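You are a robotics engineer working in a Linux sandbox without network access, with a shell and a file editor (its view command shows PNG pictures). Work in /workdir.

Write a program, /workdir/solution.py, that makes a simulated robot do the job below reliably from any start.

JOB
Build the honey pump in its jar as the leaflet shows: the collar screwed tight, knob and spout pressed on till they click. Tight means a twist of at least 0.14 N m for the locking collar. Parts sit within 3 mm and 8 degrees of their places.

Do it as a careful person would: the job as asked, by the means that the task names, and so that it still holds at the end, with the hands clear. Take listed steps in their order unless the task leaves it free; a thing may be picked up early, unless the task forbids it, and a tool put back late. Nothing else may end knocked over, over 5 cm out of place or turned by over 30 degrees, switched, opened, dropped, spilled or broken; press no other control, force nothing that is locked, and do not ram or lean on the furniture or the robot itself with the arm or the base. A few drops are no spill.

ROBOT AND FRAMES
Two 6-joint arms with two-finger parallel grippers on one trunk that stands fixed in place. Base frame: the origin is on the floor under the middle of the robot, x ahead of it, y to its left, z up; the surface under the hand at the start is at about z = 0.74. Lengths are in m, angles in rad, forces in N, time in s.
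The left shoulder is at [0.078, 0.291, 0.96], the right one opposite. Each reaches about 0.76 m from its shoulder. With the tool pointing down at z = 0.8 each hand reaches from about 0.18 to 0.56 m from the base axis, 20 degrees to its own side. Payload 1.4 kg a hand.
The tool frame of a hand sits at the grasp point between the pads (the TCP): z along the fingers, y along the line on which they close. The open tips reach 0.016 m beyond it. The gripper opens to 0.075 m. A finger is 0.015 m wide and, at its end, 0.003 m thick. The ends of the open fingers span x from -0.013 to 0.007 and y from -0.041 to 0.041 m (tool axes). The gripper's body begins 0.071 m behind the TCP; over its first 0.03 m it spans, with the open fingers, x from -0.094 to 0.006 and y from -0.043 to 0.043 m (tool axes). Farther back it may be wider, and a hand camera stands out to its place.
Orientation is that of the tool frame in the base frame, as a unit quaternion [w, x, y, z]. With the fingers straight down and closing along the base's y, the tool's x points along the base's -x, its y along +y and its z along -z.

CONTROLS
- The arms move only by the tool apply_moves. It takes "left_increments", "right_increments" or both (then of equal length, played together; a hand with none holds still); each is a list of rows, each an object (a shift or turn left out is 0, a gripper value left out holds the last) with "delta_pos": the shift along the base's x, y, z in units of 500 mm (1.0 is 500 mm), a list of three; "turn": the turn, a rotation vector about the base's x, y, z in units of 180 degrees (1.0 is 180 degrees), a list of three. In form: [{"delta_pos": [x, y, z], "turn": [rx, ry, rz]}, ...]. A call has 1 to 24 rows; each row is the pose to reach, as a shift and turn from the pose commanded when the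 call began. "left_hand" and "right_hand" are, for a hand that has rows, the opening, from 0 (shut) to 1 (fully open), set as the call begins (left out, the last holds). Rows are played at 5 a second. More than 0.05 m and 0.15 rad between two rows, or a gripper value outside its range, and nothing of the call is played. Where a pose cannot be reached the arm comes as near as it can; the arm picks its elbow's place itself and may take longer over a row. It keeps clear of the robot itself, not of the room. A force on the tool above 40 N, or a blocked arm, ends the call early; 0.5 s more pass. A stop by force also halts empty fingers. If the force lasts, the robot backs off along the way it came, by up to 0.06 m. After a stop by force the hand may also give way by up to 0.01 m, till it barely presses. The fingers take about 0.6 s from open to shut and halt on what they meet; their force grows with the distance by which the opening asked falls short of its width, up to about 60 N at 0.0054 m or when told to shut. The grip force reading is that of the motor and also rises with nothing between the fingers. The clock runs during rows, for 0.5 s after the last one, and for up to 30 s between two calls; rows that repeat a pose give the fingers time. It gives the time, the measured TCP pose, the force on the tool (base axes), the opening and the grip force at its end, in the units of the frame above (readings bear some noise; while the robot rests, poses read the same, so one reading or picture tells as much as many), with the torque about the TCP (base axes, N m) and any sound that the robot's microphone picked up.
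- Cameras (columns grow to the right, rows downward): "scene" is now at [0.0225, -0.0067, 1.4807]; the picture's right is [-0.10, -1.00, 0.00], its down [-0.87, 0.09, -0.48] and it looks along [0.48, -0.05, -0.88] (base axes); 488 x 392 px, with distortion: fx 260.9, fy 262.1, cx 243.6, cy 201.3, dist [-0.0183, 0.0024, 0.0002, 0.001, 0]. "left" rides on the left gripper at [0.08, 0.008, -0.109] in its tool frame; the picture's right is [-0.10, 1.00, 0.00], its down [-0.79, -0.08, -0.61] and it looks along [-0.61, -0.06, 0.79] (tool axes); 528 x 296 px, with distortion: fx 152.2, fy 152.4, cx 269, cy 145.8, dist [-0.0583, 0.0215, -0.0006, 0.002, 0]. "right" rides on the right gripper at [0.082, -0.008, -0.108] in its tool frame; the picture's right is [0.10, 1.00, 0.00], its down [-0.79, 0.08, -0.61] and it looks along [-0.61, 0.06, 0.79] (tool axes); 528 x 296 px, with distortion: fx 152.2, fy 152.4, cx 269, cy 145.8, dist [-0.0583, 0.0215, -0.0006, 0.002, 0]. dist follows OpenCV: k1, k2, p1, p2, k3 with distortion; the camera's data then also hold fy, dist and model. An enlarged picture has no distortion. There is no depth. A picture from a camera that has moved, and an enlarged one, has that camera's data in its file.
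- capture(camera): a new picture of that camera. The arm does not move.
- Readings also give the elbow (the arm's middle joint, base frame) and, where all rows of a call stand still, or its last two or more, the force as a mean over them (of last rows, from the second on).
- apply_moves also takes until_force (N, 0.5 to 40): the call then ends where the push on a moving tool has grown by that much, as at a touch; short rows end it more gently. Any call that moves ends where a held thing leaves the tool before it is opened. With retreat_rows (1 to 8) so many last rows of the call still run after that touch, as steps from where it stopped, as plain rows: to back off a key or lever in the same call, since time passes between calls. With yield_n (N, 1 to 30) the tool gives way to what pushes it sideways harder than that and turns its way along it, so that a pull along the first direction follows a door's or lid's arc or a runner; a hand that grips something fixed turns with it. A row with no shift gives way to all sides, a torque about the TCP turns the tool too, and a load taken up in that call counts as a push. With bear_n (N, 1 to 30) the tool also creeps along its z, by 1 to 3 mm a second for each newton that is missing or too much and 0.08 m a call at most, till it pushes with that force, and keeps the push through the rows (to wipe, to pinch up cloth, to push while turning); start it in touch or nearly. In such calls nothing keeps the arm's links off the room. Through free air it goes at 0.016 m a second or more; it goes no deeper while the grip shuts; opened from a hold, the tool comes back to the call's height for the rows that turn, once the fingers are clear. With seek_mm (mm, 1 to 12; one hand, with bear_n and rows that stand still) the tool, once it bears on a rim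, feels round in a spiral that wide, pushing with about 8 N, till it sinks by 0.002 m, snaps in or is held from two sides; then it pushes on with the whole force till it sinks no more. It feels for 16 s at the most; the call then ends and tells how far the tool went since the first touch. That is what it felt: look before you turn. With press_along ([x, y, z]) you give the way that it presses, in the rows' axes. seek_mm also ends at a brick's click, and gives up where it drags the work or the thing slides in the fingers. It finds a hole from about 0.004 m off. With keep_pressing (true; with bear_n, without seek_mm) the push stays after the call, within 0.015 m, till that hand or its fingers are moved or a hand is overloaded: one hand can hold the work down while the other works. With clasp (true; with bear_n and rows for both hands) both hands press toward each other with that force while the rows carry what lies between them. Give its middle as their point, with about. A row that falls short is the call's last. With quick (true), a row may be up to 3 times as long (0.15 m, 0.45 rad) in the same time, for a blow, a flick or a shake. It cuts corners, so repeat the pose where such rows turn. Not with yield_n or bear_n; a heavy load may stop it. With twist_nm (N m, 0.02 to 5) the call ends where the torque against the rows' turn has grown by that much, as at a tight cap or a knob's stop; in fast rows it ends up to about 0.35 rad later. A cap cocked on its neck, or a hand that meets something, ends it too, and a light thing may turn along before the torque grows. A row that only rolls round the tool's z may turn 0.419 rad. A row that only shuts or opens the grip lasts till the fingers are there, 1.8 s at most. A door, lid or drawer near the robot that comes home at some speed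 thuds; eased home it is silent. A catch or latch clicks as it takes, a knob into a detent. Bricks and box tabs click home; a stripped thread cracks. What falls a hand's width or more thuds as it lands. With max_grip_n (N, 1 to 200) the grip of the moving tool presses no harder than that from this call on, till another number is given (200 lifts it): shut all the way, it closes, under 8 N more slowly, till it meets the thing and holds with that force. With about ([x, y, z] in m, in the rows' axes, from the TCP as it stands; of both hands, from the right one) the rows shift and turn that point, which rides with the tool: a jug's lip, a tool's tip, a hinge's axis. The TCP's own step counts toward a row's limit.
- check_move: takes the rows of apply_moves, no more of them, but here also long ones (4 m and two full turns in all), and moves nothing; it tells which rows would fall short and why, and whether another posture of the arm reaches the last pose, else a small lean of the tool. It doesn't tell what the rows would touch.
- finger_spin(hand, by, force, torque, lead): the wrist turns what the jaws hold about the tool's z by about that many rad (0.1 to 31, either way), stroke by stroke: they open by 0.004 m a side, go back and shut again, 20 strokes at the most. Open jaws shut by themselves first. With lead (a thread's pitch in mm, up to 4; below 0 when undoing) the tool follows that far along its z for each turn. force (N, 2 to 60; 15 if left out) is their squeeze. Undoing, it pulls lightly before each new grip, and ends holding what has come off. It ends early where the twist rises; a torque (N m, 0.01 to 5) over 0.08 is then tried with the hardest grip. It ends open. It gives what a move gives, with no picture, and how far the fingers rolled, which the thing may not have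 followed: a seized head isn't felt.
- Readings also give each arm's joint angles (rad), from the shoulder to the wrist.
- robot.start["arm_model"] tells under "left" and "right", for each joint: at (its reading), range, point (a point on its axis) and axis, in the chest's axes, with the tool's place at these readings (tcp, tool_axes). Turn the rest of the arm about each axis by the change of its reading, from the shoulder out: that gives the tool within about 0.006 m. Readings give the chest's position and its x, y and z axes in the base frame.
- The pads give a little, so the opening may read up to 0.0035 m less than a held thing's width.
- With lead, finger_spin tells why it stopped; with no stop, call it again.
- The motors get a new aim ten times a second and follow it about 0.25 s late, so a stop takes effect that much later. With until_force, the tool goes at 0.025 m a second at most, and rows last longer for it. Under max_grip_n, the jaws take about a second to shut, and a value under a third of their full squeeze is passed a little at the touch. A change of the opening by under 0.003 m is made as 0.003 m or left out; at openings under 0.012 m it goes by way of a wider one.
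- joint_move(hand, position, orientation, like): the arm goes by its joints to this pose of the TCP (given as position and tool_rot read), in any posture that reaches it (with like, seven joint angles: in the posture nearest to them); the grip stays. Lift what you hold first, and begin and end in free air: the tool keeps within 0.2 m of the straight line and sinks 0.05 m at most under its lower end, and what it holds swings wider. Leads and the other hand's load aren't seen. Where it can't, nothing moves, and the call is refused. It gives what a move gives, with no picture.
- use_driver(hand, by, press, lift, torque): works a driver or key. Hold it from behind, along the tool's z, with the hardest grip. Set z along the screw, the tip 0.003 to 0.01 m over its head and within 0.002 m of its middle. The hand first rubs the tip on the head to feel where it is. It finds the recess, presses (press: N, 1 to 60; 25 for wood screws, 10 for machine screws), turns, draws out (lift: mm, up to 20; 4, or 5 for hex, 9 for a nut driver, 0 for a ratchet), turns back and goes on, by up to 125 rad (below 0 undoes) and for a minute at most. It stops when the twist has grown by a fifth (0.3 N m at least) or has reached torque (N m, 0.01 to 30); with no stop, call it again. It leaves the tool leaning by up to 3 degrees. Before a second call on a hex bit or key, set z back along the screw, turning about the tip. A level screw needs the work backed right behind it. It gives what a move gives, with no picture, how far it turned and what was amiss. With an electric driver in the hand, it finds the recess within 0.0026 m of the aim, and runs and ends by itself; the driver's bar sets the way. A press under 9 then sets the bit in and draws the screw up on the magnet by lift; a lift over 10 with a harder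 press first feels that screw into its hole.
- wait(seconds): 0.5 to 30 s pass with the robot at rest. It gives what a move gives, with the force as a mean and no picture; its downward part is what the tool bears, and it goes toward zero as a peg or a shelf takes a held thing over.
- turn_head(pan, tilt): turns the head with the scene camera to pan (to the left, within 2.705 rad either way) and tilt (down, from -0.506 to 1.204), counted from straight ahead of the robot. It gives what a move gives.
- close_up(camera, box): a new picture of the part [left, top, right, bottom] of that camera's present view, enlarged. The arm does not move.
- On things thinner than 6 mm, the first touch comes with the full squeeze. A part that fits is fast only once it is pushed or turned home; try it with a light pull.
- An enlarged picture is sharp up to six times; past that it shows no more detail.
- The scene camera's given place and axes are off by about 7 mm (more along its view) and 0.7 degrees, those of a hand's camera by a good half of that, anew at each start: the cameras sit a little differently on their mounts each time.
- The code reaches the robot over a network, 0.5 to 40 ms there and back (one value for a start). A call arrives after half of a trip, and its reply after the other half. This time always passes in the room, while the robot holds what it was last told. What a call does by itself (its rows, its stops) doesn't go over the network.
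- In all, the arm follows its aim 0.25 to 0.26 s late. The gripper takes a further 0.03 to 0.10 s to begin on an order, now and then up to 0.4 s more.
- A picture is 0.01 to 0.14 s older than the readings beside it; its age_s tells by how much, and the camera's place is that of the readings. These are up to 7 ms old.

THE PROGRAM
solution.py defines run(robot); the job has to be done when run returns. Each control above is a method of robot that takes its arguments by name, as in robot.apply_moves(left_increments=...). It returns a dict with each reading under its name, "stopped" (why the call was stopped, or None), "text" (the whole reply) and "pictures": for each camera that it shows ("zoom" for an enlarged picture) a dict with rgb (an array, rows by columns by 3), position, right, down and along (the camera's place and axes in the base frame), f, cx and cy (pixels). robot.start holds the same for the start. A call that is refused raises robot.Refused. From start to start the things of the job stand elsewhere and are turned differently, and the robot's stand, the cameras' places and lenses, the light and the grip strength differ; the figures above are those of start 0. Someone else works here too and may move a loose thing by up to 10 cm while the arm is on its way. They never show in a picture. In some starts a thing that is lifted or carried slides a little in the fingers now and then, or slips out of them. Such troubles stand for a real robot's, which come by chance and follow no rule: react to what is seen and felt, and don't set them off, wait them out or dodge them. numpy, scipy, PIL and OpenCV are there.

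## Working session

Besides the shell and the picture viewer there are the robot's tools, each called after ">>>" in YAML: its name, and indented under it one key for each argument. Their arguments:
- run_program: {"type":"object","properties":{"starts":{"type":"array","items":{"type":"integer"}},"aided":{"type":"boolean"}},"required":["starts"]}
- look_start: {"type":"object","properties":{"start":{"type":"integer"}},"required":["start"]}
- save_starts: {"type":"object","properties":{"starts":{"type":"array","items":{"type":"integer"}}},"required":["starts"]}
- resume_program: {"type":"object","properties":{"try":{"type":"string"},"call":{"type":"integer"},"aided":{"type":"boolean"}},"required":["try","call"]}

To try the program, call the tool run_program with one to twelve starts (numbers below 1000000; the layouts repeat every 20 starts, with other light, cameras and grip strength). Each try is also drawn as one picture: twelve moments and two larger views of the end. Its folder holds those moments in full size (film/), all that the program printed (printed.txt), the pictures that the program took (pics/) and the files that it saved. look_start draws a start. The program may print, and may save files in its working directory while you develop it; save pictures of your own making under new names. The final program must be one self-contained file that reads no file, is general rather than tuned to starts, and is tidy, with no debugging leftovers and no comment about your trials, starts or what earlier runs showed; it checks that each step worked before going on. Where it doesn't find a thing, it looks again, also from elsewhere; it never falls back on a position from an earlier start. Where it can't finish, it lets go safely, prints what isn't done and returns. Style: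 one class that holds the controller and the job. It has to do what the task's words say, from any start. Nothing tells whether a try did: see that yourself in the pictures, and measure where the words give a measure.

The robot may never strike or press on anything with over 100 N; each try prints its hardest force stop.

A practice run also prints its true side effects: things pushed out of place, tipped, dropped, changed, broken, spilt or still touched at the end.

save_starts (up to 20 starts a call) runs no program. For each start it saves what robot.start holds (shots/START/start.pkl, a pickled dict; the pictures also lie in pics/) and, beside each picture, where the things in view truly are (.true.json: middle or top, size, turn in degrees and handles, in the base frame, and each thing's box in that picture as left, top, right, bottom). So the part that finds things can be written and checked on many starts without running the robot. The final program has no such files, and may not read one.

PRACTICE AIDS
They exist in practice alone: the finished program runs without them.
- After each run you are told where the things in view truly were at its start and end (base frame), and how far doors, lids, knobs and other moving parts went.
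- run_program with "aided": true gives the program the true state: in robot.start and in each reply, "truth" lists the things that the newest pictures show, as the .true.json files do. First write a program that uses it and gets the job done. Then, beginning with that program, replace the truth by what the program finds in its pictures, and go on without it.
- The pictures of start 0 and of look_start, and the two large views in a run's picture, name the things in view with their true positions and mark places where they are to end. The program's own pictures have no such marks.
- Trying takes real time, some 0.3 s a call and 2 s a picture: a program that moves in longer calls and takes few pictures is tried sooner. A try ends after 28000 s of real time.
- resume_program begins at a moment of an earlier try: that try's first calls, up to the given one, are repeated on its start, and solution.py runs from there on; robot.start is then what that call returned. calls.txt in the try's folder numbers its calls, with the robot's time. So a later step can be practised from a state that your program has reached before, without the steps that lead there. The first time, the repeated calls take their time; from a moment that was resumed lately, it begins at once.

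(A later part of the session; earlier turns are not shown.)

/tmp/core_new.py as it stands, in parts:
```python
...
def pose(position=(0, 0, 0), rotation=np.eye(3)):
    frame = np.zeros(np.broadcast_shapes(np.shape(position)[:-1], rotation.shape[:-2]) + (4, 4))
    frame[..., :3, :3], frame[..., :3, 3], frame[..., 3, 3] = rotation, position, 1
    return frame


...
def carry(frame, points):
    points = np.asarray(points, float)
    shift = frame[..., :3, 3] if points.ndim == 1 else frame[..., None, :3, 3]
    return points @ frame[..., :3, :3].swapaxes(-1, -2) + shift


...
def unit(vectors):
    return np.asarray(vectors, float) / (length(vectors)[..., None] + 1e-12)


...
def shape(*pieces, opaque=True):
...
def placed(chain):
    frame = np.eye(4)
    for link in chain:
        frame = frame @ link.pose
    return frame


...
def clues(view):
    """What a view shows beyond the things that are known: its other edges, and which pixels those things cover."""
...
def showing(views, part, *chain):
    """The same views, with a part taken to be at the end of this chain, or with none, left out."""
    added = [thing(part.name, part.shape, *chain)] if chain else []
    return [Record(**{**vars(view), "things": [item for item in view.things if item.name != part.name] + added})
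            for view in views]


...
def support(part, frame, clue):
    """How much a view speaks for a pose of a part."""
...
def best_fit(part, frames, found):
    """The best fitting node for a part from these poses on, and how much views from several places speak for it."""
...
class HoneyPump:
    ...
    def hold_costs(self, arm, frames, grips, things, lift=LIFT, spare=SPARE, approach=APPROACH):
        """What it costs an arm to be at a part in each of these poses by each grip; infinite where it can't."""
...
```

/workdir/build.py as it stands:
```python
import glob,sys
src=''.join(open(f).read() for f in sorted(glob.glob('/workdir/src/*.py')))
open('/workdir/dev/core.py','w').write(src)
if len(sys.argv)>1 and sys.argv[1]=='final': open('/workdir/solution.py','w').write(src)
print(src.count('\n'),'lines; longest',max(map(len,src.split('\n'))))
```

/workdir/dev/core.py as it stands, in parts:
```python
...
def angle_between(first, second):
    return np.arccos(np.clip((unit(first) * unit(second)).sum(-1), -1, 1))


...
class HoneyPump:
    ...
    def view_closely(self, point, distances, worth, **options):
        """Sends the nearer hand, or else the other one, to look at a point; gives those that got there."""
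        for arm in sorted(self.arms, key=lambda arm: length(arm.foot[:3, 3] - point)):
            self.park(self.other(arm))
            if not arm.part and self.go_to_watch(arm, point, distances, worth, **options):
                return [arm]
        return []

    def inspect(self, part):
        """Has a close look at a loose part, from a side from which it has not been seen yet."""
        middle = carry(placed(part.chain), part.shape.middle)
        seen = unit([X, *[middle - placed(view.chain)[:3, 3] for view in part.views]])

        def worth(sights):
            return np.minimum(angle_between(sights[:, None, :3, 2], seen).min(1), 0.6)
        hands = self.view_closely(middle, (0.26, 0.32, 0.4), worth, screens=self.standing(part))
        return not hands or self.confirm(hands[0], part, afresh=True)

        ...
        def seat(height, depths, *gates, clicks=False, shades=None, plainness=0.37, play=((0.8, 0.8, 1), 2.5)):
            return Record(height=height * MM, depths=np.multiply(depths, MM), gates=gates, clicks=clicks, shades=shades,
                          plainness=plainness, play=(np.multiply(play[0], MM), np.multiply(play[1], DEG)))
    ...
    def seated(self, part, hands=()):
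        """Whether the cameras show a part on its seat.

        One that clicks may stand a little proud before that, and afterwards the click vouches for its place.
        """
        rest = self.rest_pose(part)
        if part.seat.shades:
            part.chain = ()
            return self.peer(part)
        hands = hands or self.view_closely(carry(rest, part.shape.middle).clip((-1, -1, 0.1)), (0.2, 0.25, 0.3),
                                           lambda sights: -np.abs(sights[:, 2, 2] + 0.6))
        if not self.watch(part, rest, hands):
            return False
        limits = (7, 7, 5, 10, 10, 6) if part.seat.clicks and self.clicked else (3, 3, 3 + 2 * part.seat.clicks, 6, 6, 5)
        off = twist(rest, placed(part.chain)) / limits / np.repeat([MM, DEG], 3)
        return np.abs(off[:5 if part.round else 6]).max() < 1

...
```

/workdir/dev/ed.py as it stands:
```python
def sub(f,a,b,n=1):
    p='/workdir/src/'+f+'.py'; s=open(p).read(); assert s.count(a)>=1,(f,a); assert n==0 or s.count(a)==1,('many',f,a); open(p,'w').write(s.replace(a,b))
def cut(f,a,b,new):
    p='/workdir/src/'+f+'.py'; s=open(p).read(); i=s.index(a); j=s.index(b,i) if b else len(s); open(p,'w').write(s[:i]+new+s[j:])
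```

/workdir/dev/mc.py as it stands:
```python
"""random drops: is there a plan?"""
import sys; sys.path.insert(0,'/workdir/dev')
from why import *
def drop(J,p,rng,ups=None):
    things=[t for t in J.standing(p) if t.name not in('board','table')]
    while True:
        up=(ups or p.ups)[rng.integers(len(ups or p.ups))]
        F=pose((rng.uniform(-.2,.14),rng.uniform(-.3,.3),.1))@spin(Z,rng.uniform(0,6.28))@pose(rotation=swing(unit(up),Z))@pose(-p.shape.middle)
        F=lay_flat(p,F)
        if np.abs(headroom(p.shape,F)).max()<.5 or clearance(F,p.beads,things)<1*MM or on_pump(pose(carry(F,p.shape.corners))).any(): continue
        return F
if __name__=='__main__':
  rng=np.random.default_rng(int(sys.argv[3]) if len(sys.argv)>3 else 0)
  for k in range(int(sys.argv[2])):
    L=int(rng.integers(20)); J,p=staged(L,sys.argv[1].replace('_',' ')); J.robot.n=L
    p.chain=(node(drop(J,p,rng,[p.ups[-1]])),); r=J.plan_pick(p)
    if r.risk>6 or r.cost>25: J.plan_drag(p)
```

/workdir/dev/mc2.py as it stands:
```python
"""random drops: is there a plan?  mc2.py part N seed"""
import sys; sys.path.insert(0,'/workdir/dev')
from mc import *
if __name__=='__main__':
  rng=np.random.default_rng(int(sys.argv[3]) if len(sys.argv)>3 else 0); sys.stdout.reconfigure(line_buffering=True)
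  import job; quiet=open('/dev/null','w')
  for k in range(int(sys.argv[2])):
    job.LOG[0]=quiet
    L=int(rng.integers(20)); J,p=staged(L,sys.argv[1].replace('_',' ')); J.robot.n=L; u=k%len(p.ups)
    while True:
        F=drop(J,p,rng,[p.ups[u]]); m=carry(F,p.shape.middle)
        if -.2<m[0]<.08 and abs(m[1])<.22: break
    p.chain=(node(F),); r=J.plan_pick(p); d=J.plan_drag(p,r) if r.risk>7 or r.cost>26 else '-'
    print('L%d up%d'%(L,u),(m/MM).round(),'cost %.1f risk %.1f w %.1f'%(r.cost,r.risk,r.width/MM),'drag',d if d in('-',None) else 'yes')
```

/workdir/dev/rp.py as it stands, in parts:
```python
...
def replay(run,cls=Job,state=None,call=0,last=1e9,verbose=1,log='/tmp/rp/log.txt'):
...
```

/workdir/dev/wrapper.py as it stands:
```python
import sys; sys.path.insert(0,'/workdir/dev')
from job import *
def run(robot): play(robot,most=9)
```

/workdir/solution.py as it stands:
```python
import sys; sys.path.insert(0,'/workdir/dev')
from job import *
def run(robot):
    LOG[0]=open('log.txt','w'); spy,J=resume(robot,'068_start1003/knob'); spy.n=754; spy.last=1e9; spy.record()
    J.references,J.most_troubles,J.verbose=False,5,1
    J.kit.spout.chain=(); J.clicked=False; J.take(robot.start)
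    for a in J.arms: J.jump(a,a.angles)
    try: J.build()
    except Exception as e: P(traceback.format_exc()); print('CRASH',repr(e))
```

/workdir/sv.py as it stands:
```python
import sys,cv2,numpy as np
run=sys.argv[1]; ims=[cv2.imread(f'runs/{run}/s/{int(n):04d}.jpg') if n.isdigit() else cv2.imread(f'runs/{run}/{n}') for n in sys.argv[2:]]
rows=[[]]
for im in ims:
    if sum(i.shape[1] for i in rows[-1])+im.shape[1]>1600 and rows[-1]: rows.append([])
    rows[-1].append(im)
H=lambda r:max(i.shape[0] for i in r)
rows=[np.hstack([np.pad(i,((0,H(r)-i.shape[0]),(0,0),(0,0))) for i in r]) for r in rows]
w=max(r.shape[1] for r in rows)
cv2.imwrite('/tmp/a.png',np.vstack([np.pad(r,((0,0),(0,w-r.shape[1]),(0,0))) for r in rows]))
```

View /tmp/a.png

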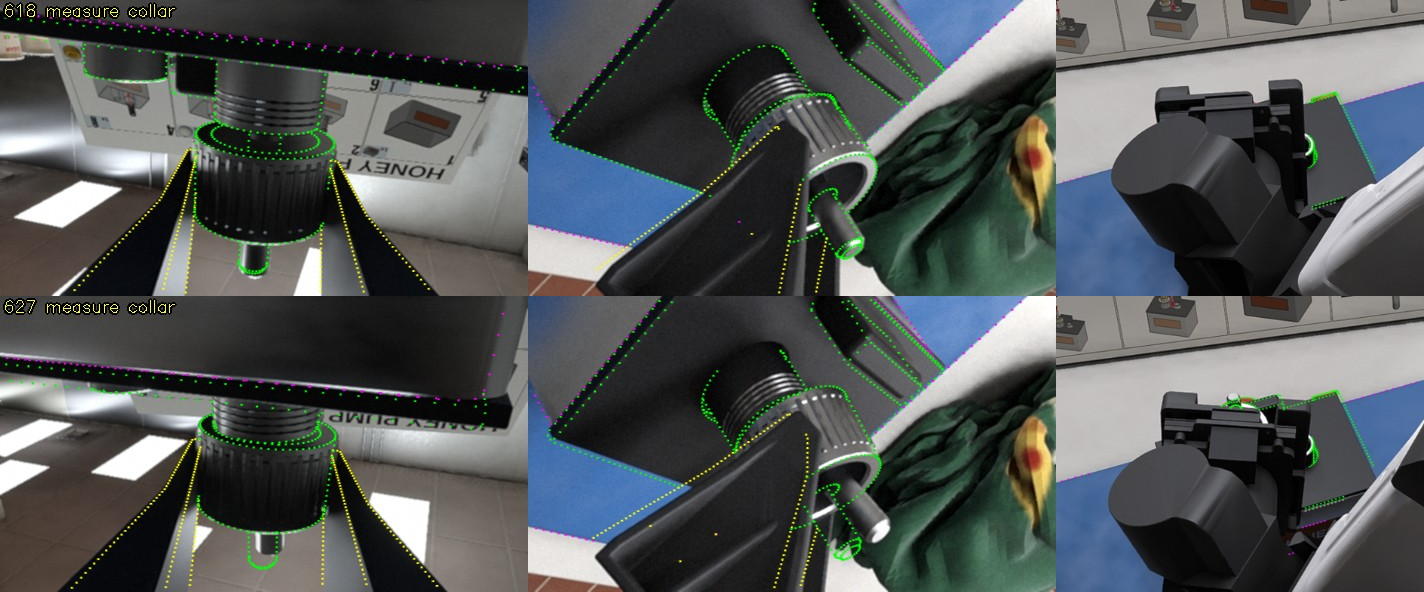

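```bash
cd /workdir; cat src/d_wfind.py | sed -n 1,224p; cat dev/rp.py; sed -n 46,63p src/c_parts.py; sed -n 71,83p src/c_parts.py
```

```text
# ---------------------------------------------------------------- finding loose parts

SEARCH_AREA = grid(steps(-230, 270, 5), steps(-340, 330, 5), [0]) * MM
SEARCH_AREA = SEARCH_AREA[clearance(pose(SEARCH_AREA), beads([Z], 8), [thing("", KEEP_OUT), thing("", JAR)]) > 0]


def ground(points):
    """The height of the board or the table under points."""
    x, y = points[..., 0] / MM, points[..., 1] / MM
    return -BOARD_THICK * MM * ((np.abs(x - np.mean(BOARD_X)) > np.ptp(BOARD_X) / 2 - 2) | (np.abs(y) > BOARD_Y[1] - 2))


def on_pump(frame):
    """Whether a part in this pose is in the jar or over it."""
    return (np.abs(frame[..., :2, 3]) < (44 * MM, 70 * MM)).all(-1)


def headroom(form, frames):
    """How far a shape in these poses is above the board, and how far above the table beside it."""
    if frames.ndim > 2 and len(frames) > 2000:
        return np.hstack([headroom(form, batch) for batch in batches(frames, 2000)])
    points = np.vstack([form.edges[form.edges[:, 6] == 0, :3], form.corners])
    points = carry(frames.astype(np.float32), points[thinned(len(points), 173)]).astype(np.float32)
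    floor = ground(points)
    return np.array([np.where(side, points[..., 2] - floor, 1).min(-1) for side in (floor == 0, floor < 0)])


def leveller(part, frames):
    """The turns that bring a part from these poses to the nearest way in which it lies on a flat top."""
    up = frames[..., 2, :3]
    if part.round:
        nearest = part.ups[np.abs(np.arccos(up[..., 2:].clip(-1, 1)) - np.arccos(part.ups[:, 2])).argmin(-1)]
        nearest = nearest * Z + unit(up * (1, 1, 0)) * nearest[..., :1]
    else:
        nearest = part.ups[(up @ part.ups.T).argmax(-1)]
    return pose(part.shape.middle, swing(up, nearest)) @ pose(-part.shape.middle)


def steadiness(part, frames):
    """1 for poses in which a part lies flat or leans across the board's edge, 0 for those in which it can't rest."""
    room = np.abs(headroom(part.shape, frames))
    lean = length(rotvec(leveller(part, frames)[..., :3, :3]))
    return 1 / (1 + np.minimum(room.max(0) / (3 * MM), lean / (5 * DEG) + room.min(0) / (3 * MM)) ** 2)


def lay_flat(part, frames):
    frames = frames @ inverse(leveller(part, frames))
    frames[..., 2, 3] -= headroom(part.shape, frames).min(0)
    return frames


def sketches(form, count=40):
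    """A shape's visible outline, thinned out, from each of many sides."""
    if not hasattr(form, "sides"):
        height, turn = np.linspace(-0.995, 0.995, 200), 2.39996 * np.arange(200)
        form.sides = np.c_[np.sqrt(1 - height ** 2)[:, None] * np.c_[np.cos(turn), np.sin(turn)], height]
        form.sketches = []
        for eye in form.middle + 0.45 * form.sides:
            points, tangents = contour(form, eye)
            seen = np.flatnonzero(~hidden(eye, points, [thing("", form)]))
            form.sketches.append(np.c_[points, tangents][seen[np.linspace(0, len(seen) - 1, count).astype(int)]])
        form.sketches = np.array(form.sketches, np.float32)
    return form.sides, form.sketches


def tints(view):
    """Where the picture is red, where yellow and where neither of these nor green."""
    red, green, blue = np.moveaxis(cv2.GaussianBlur(view.rgb, (0, 0), 1).astype(np.float32) + 8, 2, 0)
    masks = {"red": (red > 1.9 * green) & (red > 1.9 * blue), "yellow": (green > 1.6 * blue) & (red > 0.9 * green)}
    masks["plain"] = ~(masks["red"] | masks["yellow"] | (green > 1.15 * np.maximum(red, blue)))
    masks["red"] |= (cv2.dilate(np.uint8(masks["red"]), np.ones((25, 25))) > 0) & (red + green + blue < 150)
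    return masks


def clues(view):
    """What a view shows beyond the things that are known: its other edges, and which pixels those things cover."""
    back = inverse(placed(view.chain))
    covered, explained = np.zeros((2, *view.size[::-1]), np.uint8)
    scale = view.focal[0] * MM / length(back[:3, 3])
    for item in view.things:
        _, pixels, normals = outline(view, item, view.things)
        for pixel, along in zip(pixels, normals[:, ::-1] * (3.5, -3.5) * scale):
            cv2.line(explained, *np.int32([pixel - along, pixel + along]).tolist(), 1, 3)
        for piece in item.shape.solids if item.name not in ("board", "table", "room") else ():
            corners = carry(back @ placed(item.chain), piece.corners)
            hull = cv2.convexHull(np.int32(project(view, corners[corners[:, 2] > 0.03]).clip(-3000, 3000)))
            if hull is not None and (piece.reach > 12 * MM or item.name != "stands"):
                for mask in [covered] if item.name == "jar" else [covered, explained]:
                    cv2.fillConvexPoly(mask, hull, 1)
    return Record(view=view, back=back, scale=scale, distances=edge_distances(view, explained > 0), tints=tints(view),
                  covered=cv2.erode(covered, np.ones((3, 3))) > 0)


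def evidence(clue, tint, tolerance):
    """Eight maps of how much an outline pixel speaks for a part of this tint."""
    blur = max(tolerance * clue.scale, 1.0)
    close = 1 / (1 + (clue.distances / np.float32(blur)) ** 2)
    tinted = cv2.dilate(np.uint8(clue.tints[tint]), np.ones((2 * int(blur) + 3,) * 2)) > 0
    worth = np.where(tinted, close - 0.5 * close.mean(0) + (-0.2 if tint == "plain" else 0.1), -0.25)
    return worth * ~clue.covered


def weigh(form, frames, clue, maps):
    """How much a view speaks for each of these poses of a shape."""
    if len(frames) > 5000:
        return np.concatenate([weigh(form, batch, clue, maps) for batch in batches(frames, 5000)])
    frames = (clue.back @ frames).astype(np.float32)
    middles = carry(frames, form.middle)
    off = np.abs(project(clue.view, middles) - clue.view.size / 2) - clue.view.size / 2
    seen = np.flatnonzero(off.max(1) < form.reach / MM * clue.scale / 2)
    sides, library = sketches(form)
    sketch = library[(-(middles[seen, None] @ frames[seen, :3, :3])[:, 0] @ sides.T).argmax(1)]
    turned = frames[seen, :3, :3].swapaxes(1, 2)
    local, tangents = sketch[..., :3] @ turned + frames[seen, None, :3, 3], sketch[..., 3:] @ turned
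    along = tangents[..., :2] - local[..., :2] * (tangents[..., 2:] / local[..., 2:])
    scores = np.zeros(len(frames))
    scores[seen] = look_up(maps, project(clue.view, local), along[..., ::-1] * np.float32((1, -1))).mean(1)
    return scores


def busy_places(found, tint, area):
    """The places on the board and around it at which nearly all views show something of this tint."""
    places = area + np.outer(ground(area) + 10 * MM, Z)
    votes = np.zeros((2, len(places)))
    for clue in found:
        size = 2 * int(12 * clue.scale) + 1
        marks = (clue.distances.min(0) < 1) & (cv2.dilate(np.uint8(clue.tints[tint]), np.ones((3, 3))) > 0)
        busy = cv2.blur(np.float32(marks), (size, size)) * size > 0.8
        states = np.broadcast_to(np.where(clue.covered, 0, 2 - busy), (8,) + busy.shape)
        state = look_up(states, project(clue.view, carry(clue.back, places)), places)
        votes += state == 1, state == 2
    return places[votes[0] > 3 * votes[1]]


def likely_poses(part, found, chance, area=SEARCH_AREA):
    """A few poses of a part that the views speak for, bred from random ones on the ground."""
    places, form, count = busy_places(found, part.tint, area), part.shape, part.tries
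    if not len(places):
        return []
    places = chance.choice(places, count) + chance.normal(0, 3 * MM, (count, 3))
    at_edge = np.ptp(ground(places[:, None] + hoop(form.reach, 0, count=8)), axis=1) > 0
    leans = chance.normal(0, 0.35, (count, 3)) * np.outer(chance.random(count) < 0.05 + 0.5 * at_edge, (1, 1, 0))
    frames = (pose(places, rot(leans)) @ spin(Z, chance.uniform(0, 2 * np.pi, count))
              @ pose(rotation=swing(chance.choice(part.ups, count), Z))
              @ chance.choice(part.symmetries, count) @ pose(-form.middle))
    frames[:, 2, 3] -= headroom(form, frames).min(0)
    for tolerance in 3 + form.reach / 0.025, 4, 3.2, 2.5, 2, 1.5, 1.2:
        scores = sum(weigh(form, frames, clue, evidence(clue, part.tint, tolerance)) for clue in found)
        order = np.argsort(-scores)[:2000]
        frames = frames[order]
        frames = frames[np.argsort(-scores[order] * (tolerance + steadiness(part, frames)))]
        kinds = np.c_[carry(frames, form.middle)[:, :2] / 0.01, frames[:, :3, 2] / 0.4, frames[:, :3, 1] / 0.4]
        kinds = kinds[:, :5 if part.round else 8].round()
        best = frames[np.sort(np.unique(kinds, axis=0, return_index=True)[1])[:int(12 * tolerance ** 2)]]
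        spread = 0.5 * tolerance * MM * np.array([1, 1, 1] + [2 / form.reach] * 2 + [(2 + 9 * part.round) / form.reach])
        changes = chance.normal(0, spread * chance.uniform(0.3, 1.5, (4000, 1)))
        frames = twisted(np.resize(best, (4000, 4, 4)) @ pose(form.middle), changes) @ pose(-form.middle)
        frames[:2000] = lay_flat(part, frames[:2000])
        frames[2000:3600, 2, 3] -= headroom(form, frames[2000:3600]).min(0)
        frames[-len(best):] = best
    return list(best[:4])


def fit_part(part, link, views, slacks=(1.5 * MM, 0.8 * MM, 0)):
    """Fits a loose part to the views; one that lies nearly flat is taken to lie flat."""
    def hold():
        if "ball" in part.name:
            link.pose = pose(link.pose[:3, 3])
        flat = lay_flat(part, link.pose)
        if length(twist(flat, link.pose) / np.repeat([4 * MM, 0.2 * MM / part.shape.reach + 6 * DEG], 3)) < 1:
            link.pose = flat
    return fit(views, [link], slacks, [part.name], hold)


def showing(views, part, *chain):
    """The same views, with a part taken to be at the end of this chain, or with none, left out."""
    added = [thing(part.name, part.shape, *chain)] if chain else []
    return [Record(**{**vars(view), "things": [item for item in view.things if item.name != part.name] + added})
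            for view in views]


def knob_likeness(view, frame):
    """How well red fills the knob's outline and ends there; seen from below, it has to show its dark hole."""
    camera, corners = placed(view.chain), carry(frame, SHAPES["knob"].corners)
    middle = carry(frame, SHAPES["knob"].middle)
    rim = corners[cv2.convexHull(np.float32(project(view, carry(inverse(camera), corners))), returnPoints=False)[:, 0]]
    rim = rim[~hidden(camera[:3, 3], rim, view.things, start=50 * MM)]
    if not len(rim):
        return 0.0
    red, green, _ = np.moveaxis(colours(view, middle + np.multiply.outer((0.88, 1.12), rim - middle)), 2, 0)
    inside, outside = red > 1.5 * green
    hole, face = colours(view, carry(frame, np.array([hoop(2.5, 0), hoop(12, 0)]) * MM))[..., 0].mean(1)
    holeless = unit(camera[:3, 3] - middle) @ frame[:3, 2] < -0.3 and hole > 0.75 * face
    return (inside & ~outside).mean() * (0.2 if holeless else 1)


def support(part, frame, clue):
    """How much a view speaks for a pose of a part."""
    score = weigh(part.shape, frame[None], clue, evidence(clue, part.tint, 1.2))[0]
    if score > 0 and "ball" in part.name:
        red, _, blue = colours(clue.view, frame[None, :3, 3])[0]
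        return score * (red > 0.65 * blue)
    return score * knob_likeness(clue.view, frame) ** 2 if score > 0 and part.name == "knob" else score


def best_fit(part, frames, found):
    """The best fitting node for a part from these poses on, and how much views from several places speak for it."""
    best = -1.0, None
    if part.name == "knob" and len(frames):
        frames = [*frames, lay_flat(part, pose(carry(frames[0], part.shape.middle)))]
    for frame in frames:
        link = node(frame, 3 * MM, 5 * DEG)
        fit_part(part, link, showing([clue.view for clue in found], part, link))
        places = {}
        for clue in found:
            places.setdefault(id(clue.view.chain[0]), []).append(support(part, link.pose, clue))
        scores = np.sort([max(each, key=abs) for each in places.values()])
        score = (scores.sum() - 0.5 * scores[-1]) * (0.6 + 0.4 * steadiness(part, link.pose))
        astray = length((SEARCH_AREA - carry(link.pose, part.shape.middle))[:, :2]).min() > 8 * MM
        if not astray and not on_pump(pose(carry(link.pose, part.shape.corners))).any():
            best = max(best, (score, link), key=lambda item: item[0])
    return best
"""replays a run's tape offline"""
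import sys; sys.path.insert(0,'/workdir/dev')
from job import *
import job
def replay(run,cls=Job,state=None,call=0,last=1e9,verbose=1,log='/tmp/rp/log.txt'):
    os.makedirs('/tmp/rp',exist_ok=True); os.chdir('/tmp/rp'); LOG[0]=open(log,'w') if log else None
    if state:
        J,n=load(f'{run}/{state}'); spy=Spy(Replay(run,n)); spy.n=n; J.robot=spy; J.troubles=RuntimeError,ValueError; refresh(J); J.__class__=cls
    else: spy=Spy(Replay(run)); J=cls(spy); J.layout=int(run.split('start')[1].split('_')[0])%20
    spy.last=last; J.references,J.most_troubles,J.verbose=False,99,verbose
    try: J.build()
    except (KeyError,StopIteration) as e: print('end',spy.n,repr(e))
    return J
    return shape(box((-48, 48), (-75, 75), (0, LID_THICK), 3, [drum([(r, -1), (r, 5)], at) for r, at in holes]),
                 *[circle(r, z, at) for r, at in holes for z in (0, LID_THICK)],
                 box((33.5, 43), (-24.4, 24.4), (LID_THICK, 28)))


def spring_shape():
    turns = np.linspace(0, 9.5, 300)
    wire = np.c_[10.05 * np.cos(2 * np.pi * turns), 10.05 * np.sin(2 * np.pi * turns),
                 np.interp(turns, (1.05, 8.45), (1.1, 54.1))]
    return shape(edge(wire, 0.9, 4), solid(drum([(11, 0), (11, 55)])), opaque=False)


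def knob_shape():
    dome = [(11.2 + 7.7 * np.cos(turn), 15.2 + 7.7 * np.sin(turn)) for turn in np.linspace(0, 1.57, 4)]
    return shape(edge([(0, 0, 0), (0, 0, 15.2)], 18.9), circle(18.9, 0), circle(5, 0),
                 circle(11.2, 15.2, rounding=7.7), solid(drum([(18.9, 0)] + dome), drum([(5, -1), (5, 12)])))



SHAPES = {
    "body": body_shape(),
    "ball": sphere(8),
    "spring": spring_shape(),
    "plunger": shape(cylinder(11.25, 0, 13), cylinder(4.85, 13, 83.4, rims=(1,)), circle(3.7, 85),
                     solid(drum([(4.85, 83.4), (3.7, 85)]))),
    "lid": lid_shape(),
    "collar": shape(cylinder(21.15, 0, 23, bore=16.5, rims=(0,)), cylinder(21.15, 23, 26, bore=5.6, rims=(1,))),
    "ring": cylinder(11.8, 0, 11, bore=5.5),
    "knob": knob_shape(),
    "spout": spout_shape(),
}
```

```bash
cd /workdir; python3 sv.py 068_start148 557 562 576 731; grep -h "plan collar\|plan knob" runs/06[0-8]_*/log.txt | awk '{print $3, $(NF-3), $(NF-2), $(NF-1)}' | sed 's/[][]//g' | awk '{z=$NF; k=(z>0.9)?"up":(z<-0.9)?"down":"side"; c[$1" "k]++} END{for(i in c) print i,c[i]}'
```

```text
knob side 9
collar side 9
knob down 5
collar up 31
knob up 28
```

View /tmp/a.png

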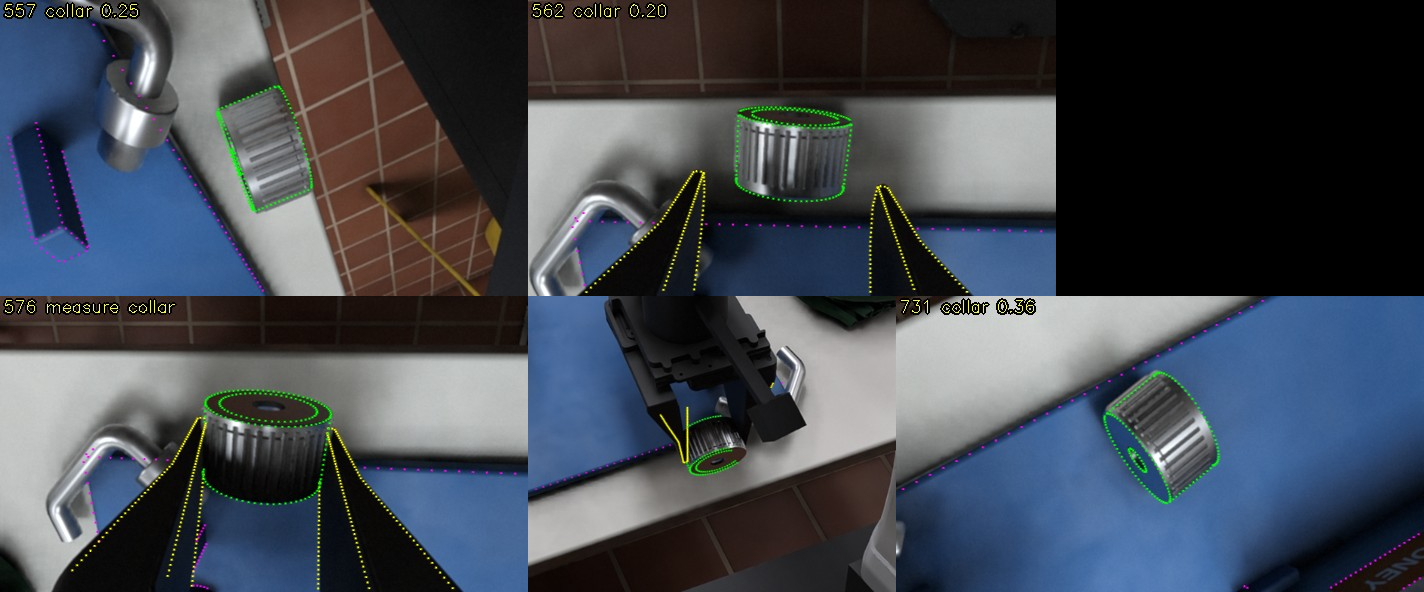

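```bash
cd /workdir; cat > /tmp/fl.py <<'E'
import sys; sys.path.insert(0,'/workdir/dev')
from rp import *
job.save_state=lambda *a: None
class K(Job):
    def shot(s,*a,**k): pass
    def confirm(s,arm,part,afresh=False):
        r=super().confirm(arm,part,afresh)
        if part.name=='collar' and r:
            F=placed(part.chain); found=[clues(v) for v in showing(part.views,part)]; G=F@pose(2*part.shape.middle,rot(np.pi*X))
            (a,A),(b,B)=best_fit(part,[F],found),best_fit(part,[G],found); m=carry(F,part.shape.middle)
            v=showing(part.views[-1:],part)
            print(run,s.robot.n,afresh,'axis z %.1f'%F[2,2],'score %.2f flipped %.2f'%(a,b),'last view cos %.2f'%(unit(m-placed(v[0].chain)[:3,3])@F[:3,2]),'support %.2f %.2f'%(support(part,A.pose,found[-1]),support(part,B.pose,found[-1]) if B else 0),'n',len(found),flush=True)
            if not afresh: raise KeyError('enough')
        return r
for run in sys.argv[1:]:
    try: replay(run,K,'lid')
    except Exception as e: print(run,repr(e)[:80])
E
export OMP_NUM_THREADS=1 OPENBLAS_NUM_THREADS=1; (python3 /tmp/fl.py $(cd runs; ls -d 068_*) > /tmp/m0.txt 2>&1 & python3 /tmp/fl.py $(cd runs; ls -d 067_* 060_*) > /tmp/m1.txt 2>&1; wait); cat /tmp/m0.txt /tmp/m1.txt | grep -v "^end"
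```

```text
068_start1000 585 True axis z 0.9 score 0.63 flipped 0.44 last view cos -0.99 support 0.30 0.16 n 10
068_start1000 590 False axis z 0.9 score 0.91 flipped 0.62 last view cos -0.21 support 0.37 0.28 n 11
068_start1002 559 True axis z 1.0 score 1.75 flipped 1.00 last view cos -0.49 support 0.26 0.25 n 25
068_start1002 606 True axis z 1.0 score 0.88 flipped 0.50 last view cos -0.63 support 0.34 0.22 n 9
068_start1002 611 False axis z 1.0 score 0.85 flipped 0.50 last view cos -0.34 support -0.01 -0.01 n 10
068_start1003 400 True axis z 0.9 score 1.16 flipped 0.78 last view cos -0.73 support 0.41 0.26 n 9
068_start1003 407 False axis z 0.9 score 1.37 flipped 0.88 last view cos -0.95 support 0.30 0.12 n 10
068_start147 522 True axis z 0.8 score 0.68 flipped 0.38 last view cos -0.33 support 0.29 0.16 n 10
068_start147 529 False axis z 0.8 score 0.89 flipped 0.56 last view cos -0.26 support 0.43 0.37 n 11
068_start148 557 True axis z 0.0 score 1.87 flipped 1.73 last view cos -0.09 support 0.26 0.24 n 41
068_start148 562 False axis z 0.0 score 2.02 flipped 1.91 last view cos 0.23 support 0.21 0.18 n 42
068_start149 478 True axis z 1.0 score 1.33 flipped 0.67 last view cos -0.86 support 0.42 0.17 n 9
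068_start149 483 False axis z 1.0 score 1.73 flipped 0.92 last view cos -0.58 support 0.43 0.25 n 10
068_start150 448 True axis z 0.9 score 1.27 flipped 0.65 last view cos -0.88 support 0.43 0.21 n 9
068_start150 455 False axis z 0.9 score 1.55 flipped 0.80 last view cos -0.07 support 0.42 0.41 n 10
068_start152 550 True axis z 0.9 score 1.23 flipped 0.59 last view cos -0.61 support 0.41 0.27 n 17
068_start152 557 False axis z 0.9 score 1.34 flipped 0.69 last view cos -0.22 support 0.30 0.33 n 18
068_start154 481 True axis z 0.9 score 0.68 flipped 0.45 last view cos -0.93 support 0.30 0.13 n 9
068_start154 487 False axis z 0.9 score 0.94 flipped 0.62 last view cos -0.07 support 0.37 0.44 n 10
068_start156 477 True axis z 1.0 score 1.43 flipped 0.69 last view cos -0.64 support 0.38 0.19 n 9
068_start156 482 False axis z 1.0 score 1.78 flipped 0.95 last view cos -0.45 support 0.37 0.26 n 10
068_start157 565 True axis z 1.0 score 0.53 flipped 0.45 last view cos -0.34 support 0.19 0.18 n 9
068_start157 607 True axis z 1.0 score 0.71 flipped 0.50 last view cos -0.50 support 0.31 0.21 n 9
068_start157 650 True axis z 1.0 score 1.39 flipped 0.83 last view cos -0.49 support 0.34 0.20 n 9
068_start157 655 False axis z 1.0 score 1.67 flipped 1.04 last view cos -0.34 support 0.29 0.20 n 10
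068_start3005 449 True axis z 0.9 score 0.85 flipped 0.42 last view cos -0.89 support 0.41 0.21 n 9
068_start3005 456 False axis z 0.9 score 1.19 flipped 0.65 last view cos -0.07 support 0.41 0.30 n 10
060_start100 AttributeError("'types.SimpleNamespace' object has no attribute 'rests'")
060_start101 AttributeError("'types.SimpleNamespace' object has no attribute 'rests'")
060_start122 AttributeError("'types.SimpleNamespace' object has no attribute 'rests'")
060_start124 AttributeError("'types.SimpleNamespace' object has no attribute 'rests'")
060_start125 AttributeError("'types.SimpleNamespace' object has no attribute 'rests'")
060_start126 AttributeError("'types.SimpleNamespace' object has no attribute 'rests'")
060_start133 AttributeError("'types.SimpleNamespace' object has no attribute 'rests'")
060_start137 AttributeError("'types.SimpleNamespace' object has no attribute 'rests'")
067_start1000 FileNotFoundError(2, 'No such file or directory')
067_start1002 573 True axis z 1.0 score 2.45 flipped 1.37 last view cos -0.77 support 0.33 0.20 n 41
067_start1002 617 True axis z 1.0 score 0.80 flipped 0.47 last view cos -0.63 support 0.34 0.24 n 9
067_start1002 622 False axis z 1.0 score 1.02 flipped 0.62 last view cos -0.38 support 0.20 0.17 n 10
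067_start1003 430 True axis z 0.9 score 0.75 flipped 0.43 last view cos -0.72 support 0.34 0.25 n 9
067_start1003 439 False axis z 0.9 score 0.97 flipped 0.64 last view cos -0.08 support 0.37 0.39 n 10
067_start3005 FileNotFoundError(2, 'No such file or directory')
067_start3006 461 True axis z 1.0 score 0.42 flipped 0.24 last view cos -0.50 support 0.32 0.22 n 9
067_start3006 502 True axis z 1.0 score 0.72 flipped 0.39 last view cos -0.51 support 0.34 0.24 n 9
067_start3006 507 False axis z 1.0 score 0.97 flipped 0.61 last view cos -0.22 support 0.26 0.23 n 10
067_start3034 540 True axis z 0.9 score 0.48 flipped 0.33 last view cos -0.94 support 0.29 0.11 n 9
067_start3034 546 False axis z 0.9 score 0.82 flipped 0.62 last view cos -0.08 support 0.40 0.39 n 10
067_start43 434 True axis z 0.9 score 1.00 flipped 0.67 last view cos -0.73 support 0.46 0.28 n 9
067_start43 439 False axis z 0.9 score 1.29 flipped 0.82 last view cos -0.98 support 0.31 0.18 n 10
067_start46 584 True axis z 1.0 score 2.55 flipped 1.41 last view cos -0.65 support 0.44 0.23 n 41
067_start46 625 True axis z 1.0 score 0.63 flipped 0.37 last view cos -0.51 support 0.23 0.18 n 9
067_start46 630 False axis z 1.0 score 0.97 flipped 0.58 last view cos -0.24 support 0.29 0.23 n 10
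```

```bash
cd /workdir; cat > /tmp/e13.py <<'E'
import sys; sys.path.insert(0,'/workdir/dev')
from ed import sub, cut
cut('i_survey','''        """Has a close look at a loose part, from a side''','''        hands = self.view_closely(middle, (0.26''','''        """Has a close look at a loose part from a new side; a round one should show an end, to tell which it is."""
        frame = placed(part.chain)
        middle = carry(frame, part.shape.middle)
        seen = unit([X, *[middle - placed(view.chain)[:3, 3] for view in part.views]])

        def worth(sights):
            return (np.minimum(angle_between(sights[:, None, :3, 2], seen).min(1), 0.6)
                    + np.minimum(np.abs(sights[:, :3, 2] @ frame[:3, 2]), 0.6) * part.round)
''')
sub('l_job','''        limits = (7, 7, 5, 10, 10, 6) if part.seat.clicks and self.clicked else (3, 3, 3 + 2 * part.seat.clicks, 6, 6, 5)
''','''        clicks = part.seat.clicks
        limits = (7, 7, 5, 10, 10, 6) if clicks and self.clicked else (3, 3, 3 + 2 * clicks, 6, 6, 5)
''')
E
python3 /tmp/e13.py && python3 build.py; awk 'length>120' dev/core.py; export OMP_NUM_THREADS=1 OPENBLAS_NUM_THREADS=1; cd dev; ( (for p in body plunger collar lid; do echo $p; timeout 140 python3 mc2.py $p 12 0; done) > /tmp/m0.txt 2>&1 &  (for p in spring knob ring first_ball; do echo $p; timeout 140 python3 mc2.py $p 12 1; done) > /tmp/m1.txt 2>&1; wait); cat /tmp/m0.txt /tmp/m1.txt | awk '/^L/{n++; if($0~/inf/ || $0~/cost [3-9][0-9]\./) print; next} {print n; n=0; print}'
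```

```text
2203 lines; longest 121
        holds = np.array([self.hold_costs(arm, spots[:, None] @ part.releases, part.grips, things) for arm in self.arms])

body
12
plunger
12
collar
12
lid
12
spring
12
knob
12
ring
12
first_ball
```

```bash
cd /workdir; python3 - <<'E'
import sys; sys.path.insert(0,'/workdir/dev')
from ed import sub
sub('j_plan','''        holds = np.array([self.hold_costs(arm, spots[:, None] @ part.releases, part.grips, things) for arm in self.arms])
''','''        frames = spots[:, None] @ part.releases
        holds = np.array([self.hold_costs(arm, frames, part.grips, things) for arm in self.arms])
''')
E
python3 build.py; cat dev/dsum; export OMP_NUM_THREADS=1 OPENBLAS_NUM_THREADS=1; cd dev; (time python3 dummy.py 0 1 2 3 4 5 6 7 8 9 > /tmp/m0.txt 2>&1 & python3 dummy.py 10 11 12 13 14 15 16 17 18 19 > /tmp/m1.txt 2>&1; wait); cat /tmp/m0.txt /tmp/m1.txt | tail -30 | cut -c1-200; grep -c "DONE install" /tmp/dummy[0-9]*.txt | tr '\n' ' '; grep -l TROUBLE /tmp/dummy[0-9]*.txt
```

```text
2204 lines; longest 120
#!/bin/bash
for L in "$@"; do echo "== $L $(tail -1 /tmp/dummy$L.txt | cut -c1-50)"; grep -h "plan\|set_down\|TROUBLE\|route\|LEEWAY\|press\|peer \[\]\|Error" /tmp/dummy$L.txt | sed 's/  */ /g; s/\[ /[/g; s/(np.float64(inf),)//' | awk '!(/TROUBLE/ && seen++>0)' | grep -v "plan.*\[[0-3]\.[0-9]* *[0-9.]* *\]" | cut -c1-125; done
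The pump is built.
5 real 51 sim 572 mem 216
The pump is built.
6 real 56 sim 640 mem 216
The pump is built.
7 real 37 sim 569 mem 216
The pump is built.
8 real 45 sim 574 mem 216
The pump is built.
9 real 48 sim 580 mem 216
The pump is built.
10 real 40 sim 585 mem 203
The pump is built.
11 real 26 sim 521 mem 208
The pump is built.
12 real 39 sim 593 mem 208
The pump is built.
13 real 76 sim 619 mem 208
The pump is built.
14 real 57 sim 590 mem 208
The pump is built.
15 real 25 sim 563 mem 208
The pump is built.
16 real 87 sim 614 mem 222
The pump is built.
17 real 34 sim 664 mem 222
The pump is built.
18 real 53 sim 560 mem 222
The pump is built.
19 real 15 sim 536 mem 222
/tmp/dummy0.txt:10 /tmp/dummy1.txt:10 /tmp/dummy10.txt:10 /tmp/dummy11.txt:10 /tmp/dummy12.txt:10 /tmp/dummy13.txt:10 /tmp/dummy14.txt:10 /tmp/dummy15.txt:10 /tmp/dummy16.txt:10 /tmp/dummy17.txt:10 /tmp/dummy18.txt:10 /tmp/dummy19.txt:10 /tmp/dummy2.txt:10 /tmp/dummy3.txt:10 /tmp/dummy4.txt:10 /tmp/dummy5.txt:10 /tmp/dummy6.txt:10 /tmp/dummy7.txt:10 /tmp/dummy8.txt:10 /tmp/dummy9.txt:10 real	9m13.125s
user	8m52.912s
sys	0m3.505s
```

```bash
cd /workdir; cp dev/wrapper.py solution.py; python3 build.py >/dev/null; cp -r src old/src_070
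```

```text
(no output)
```

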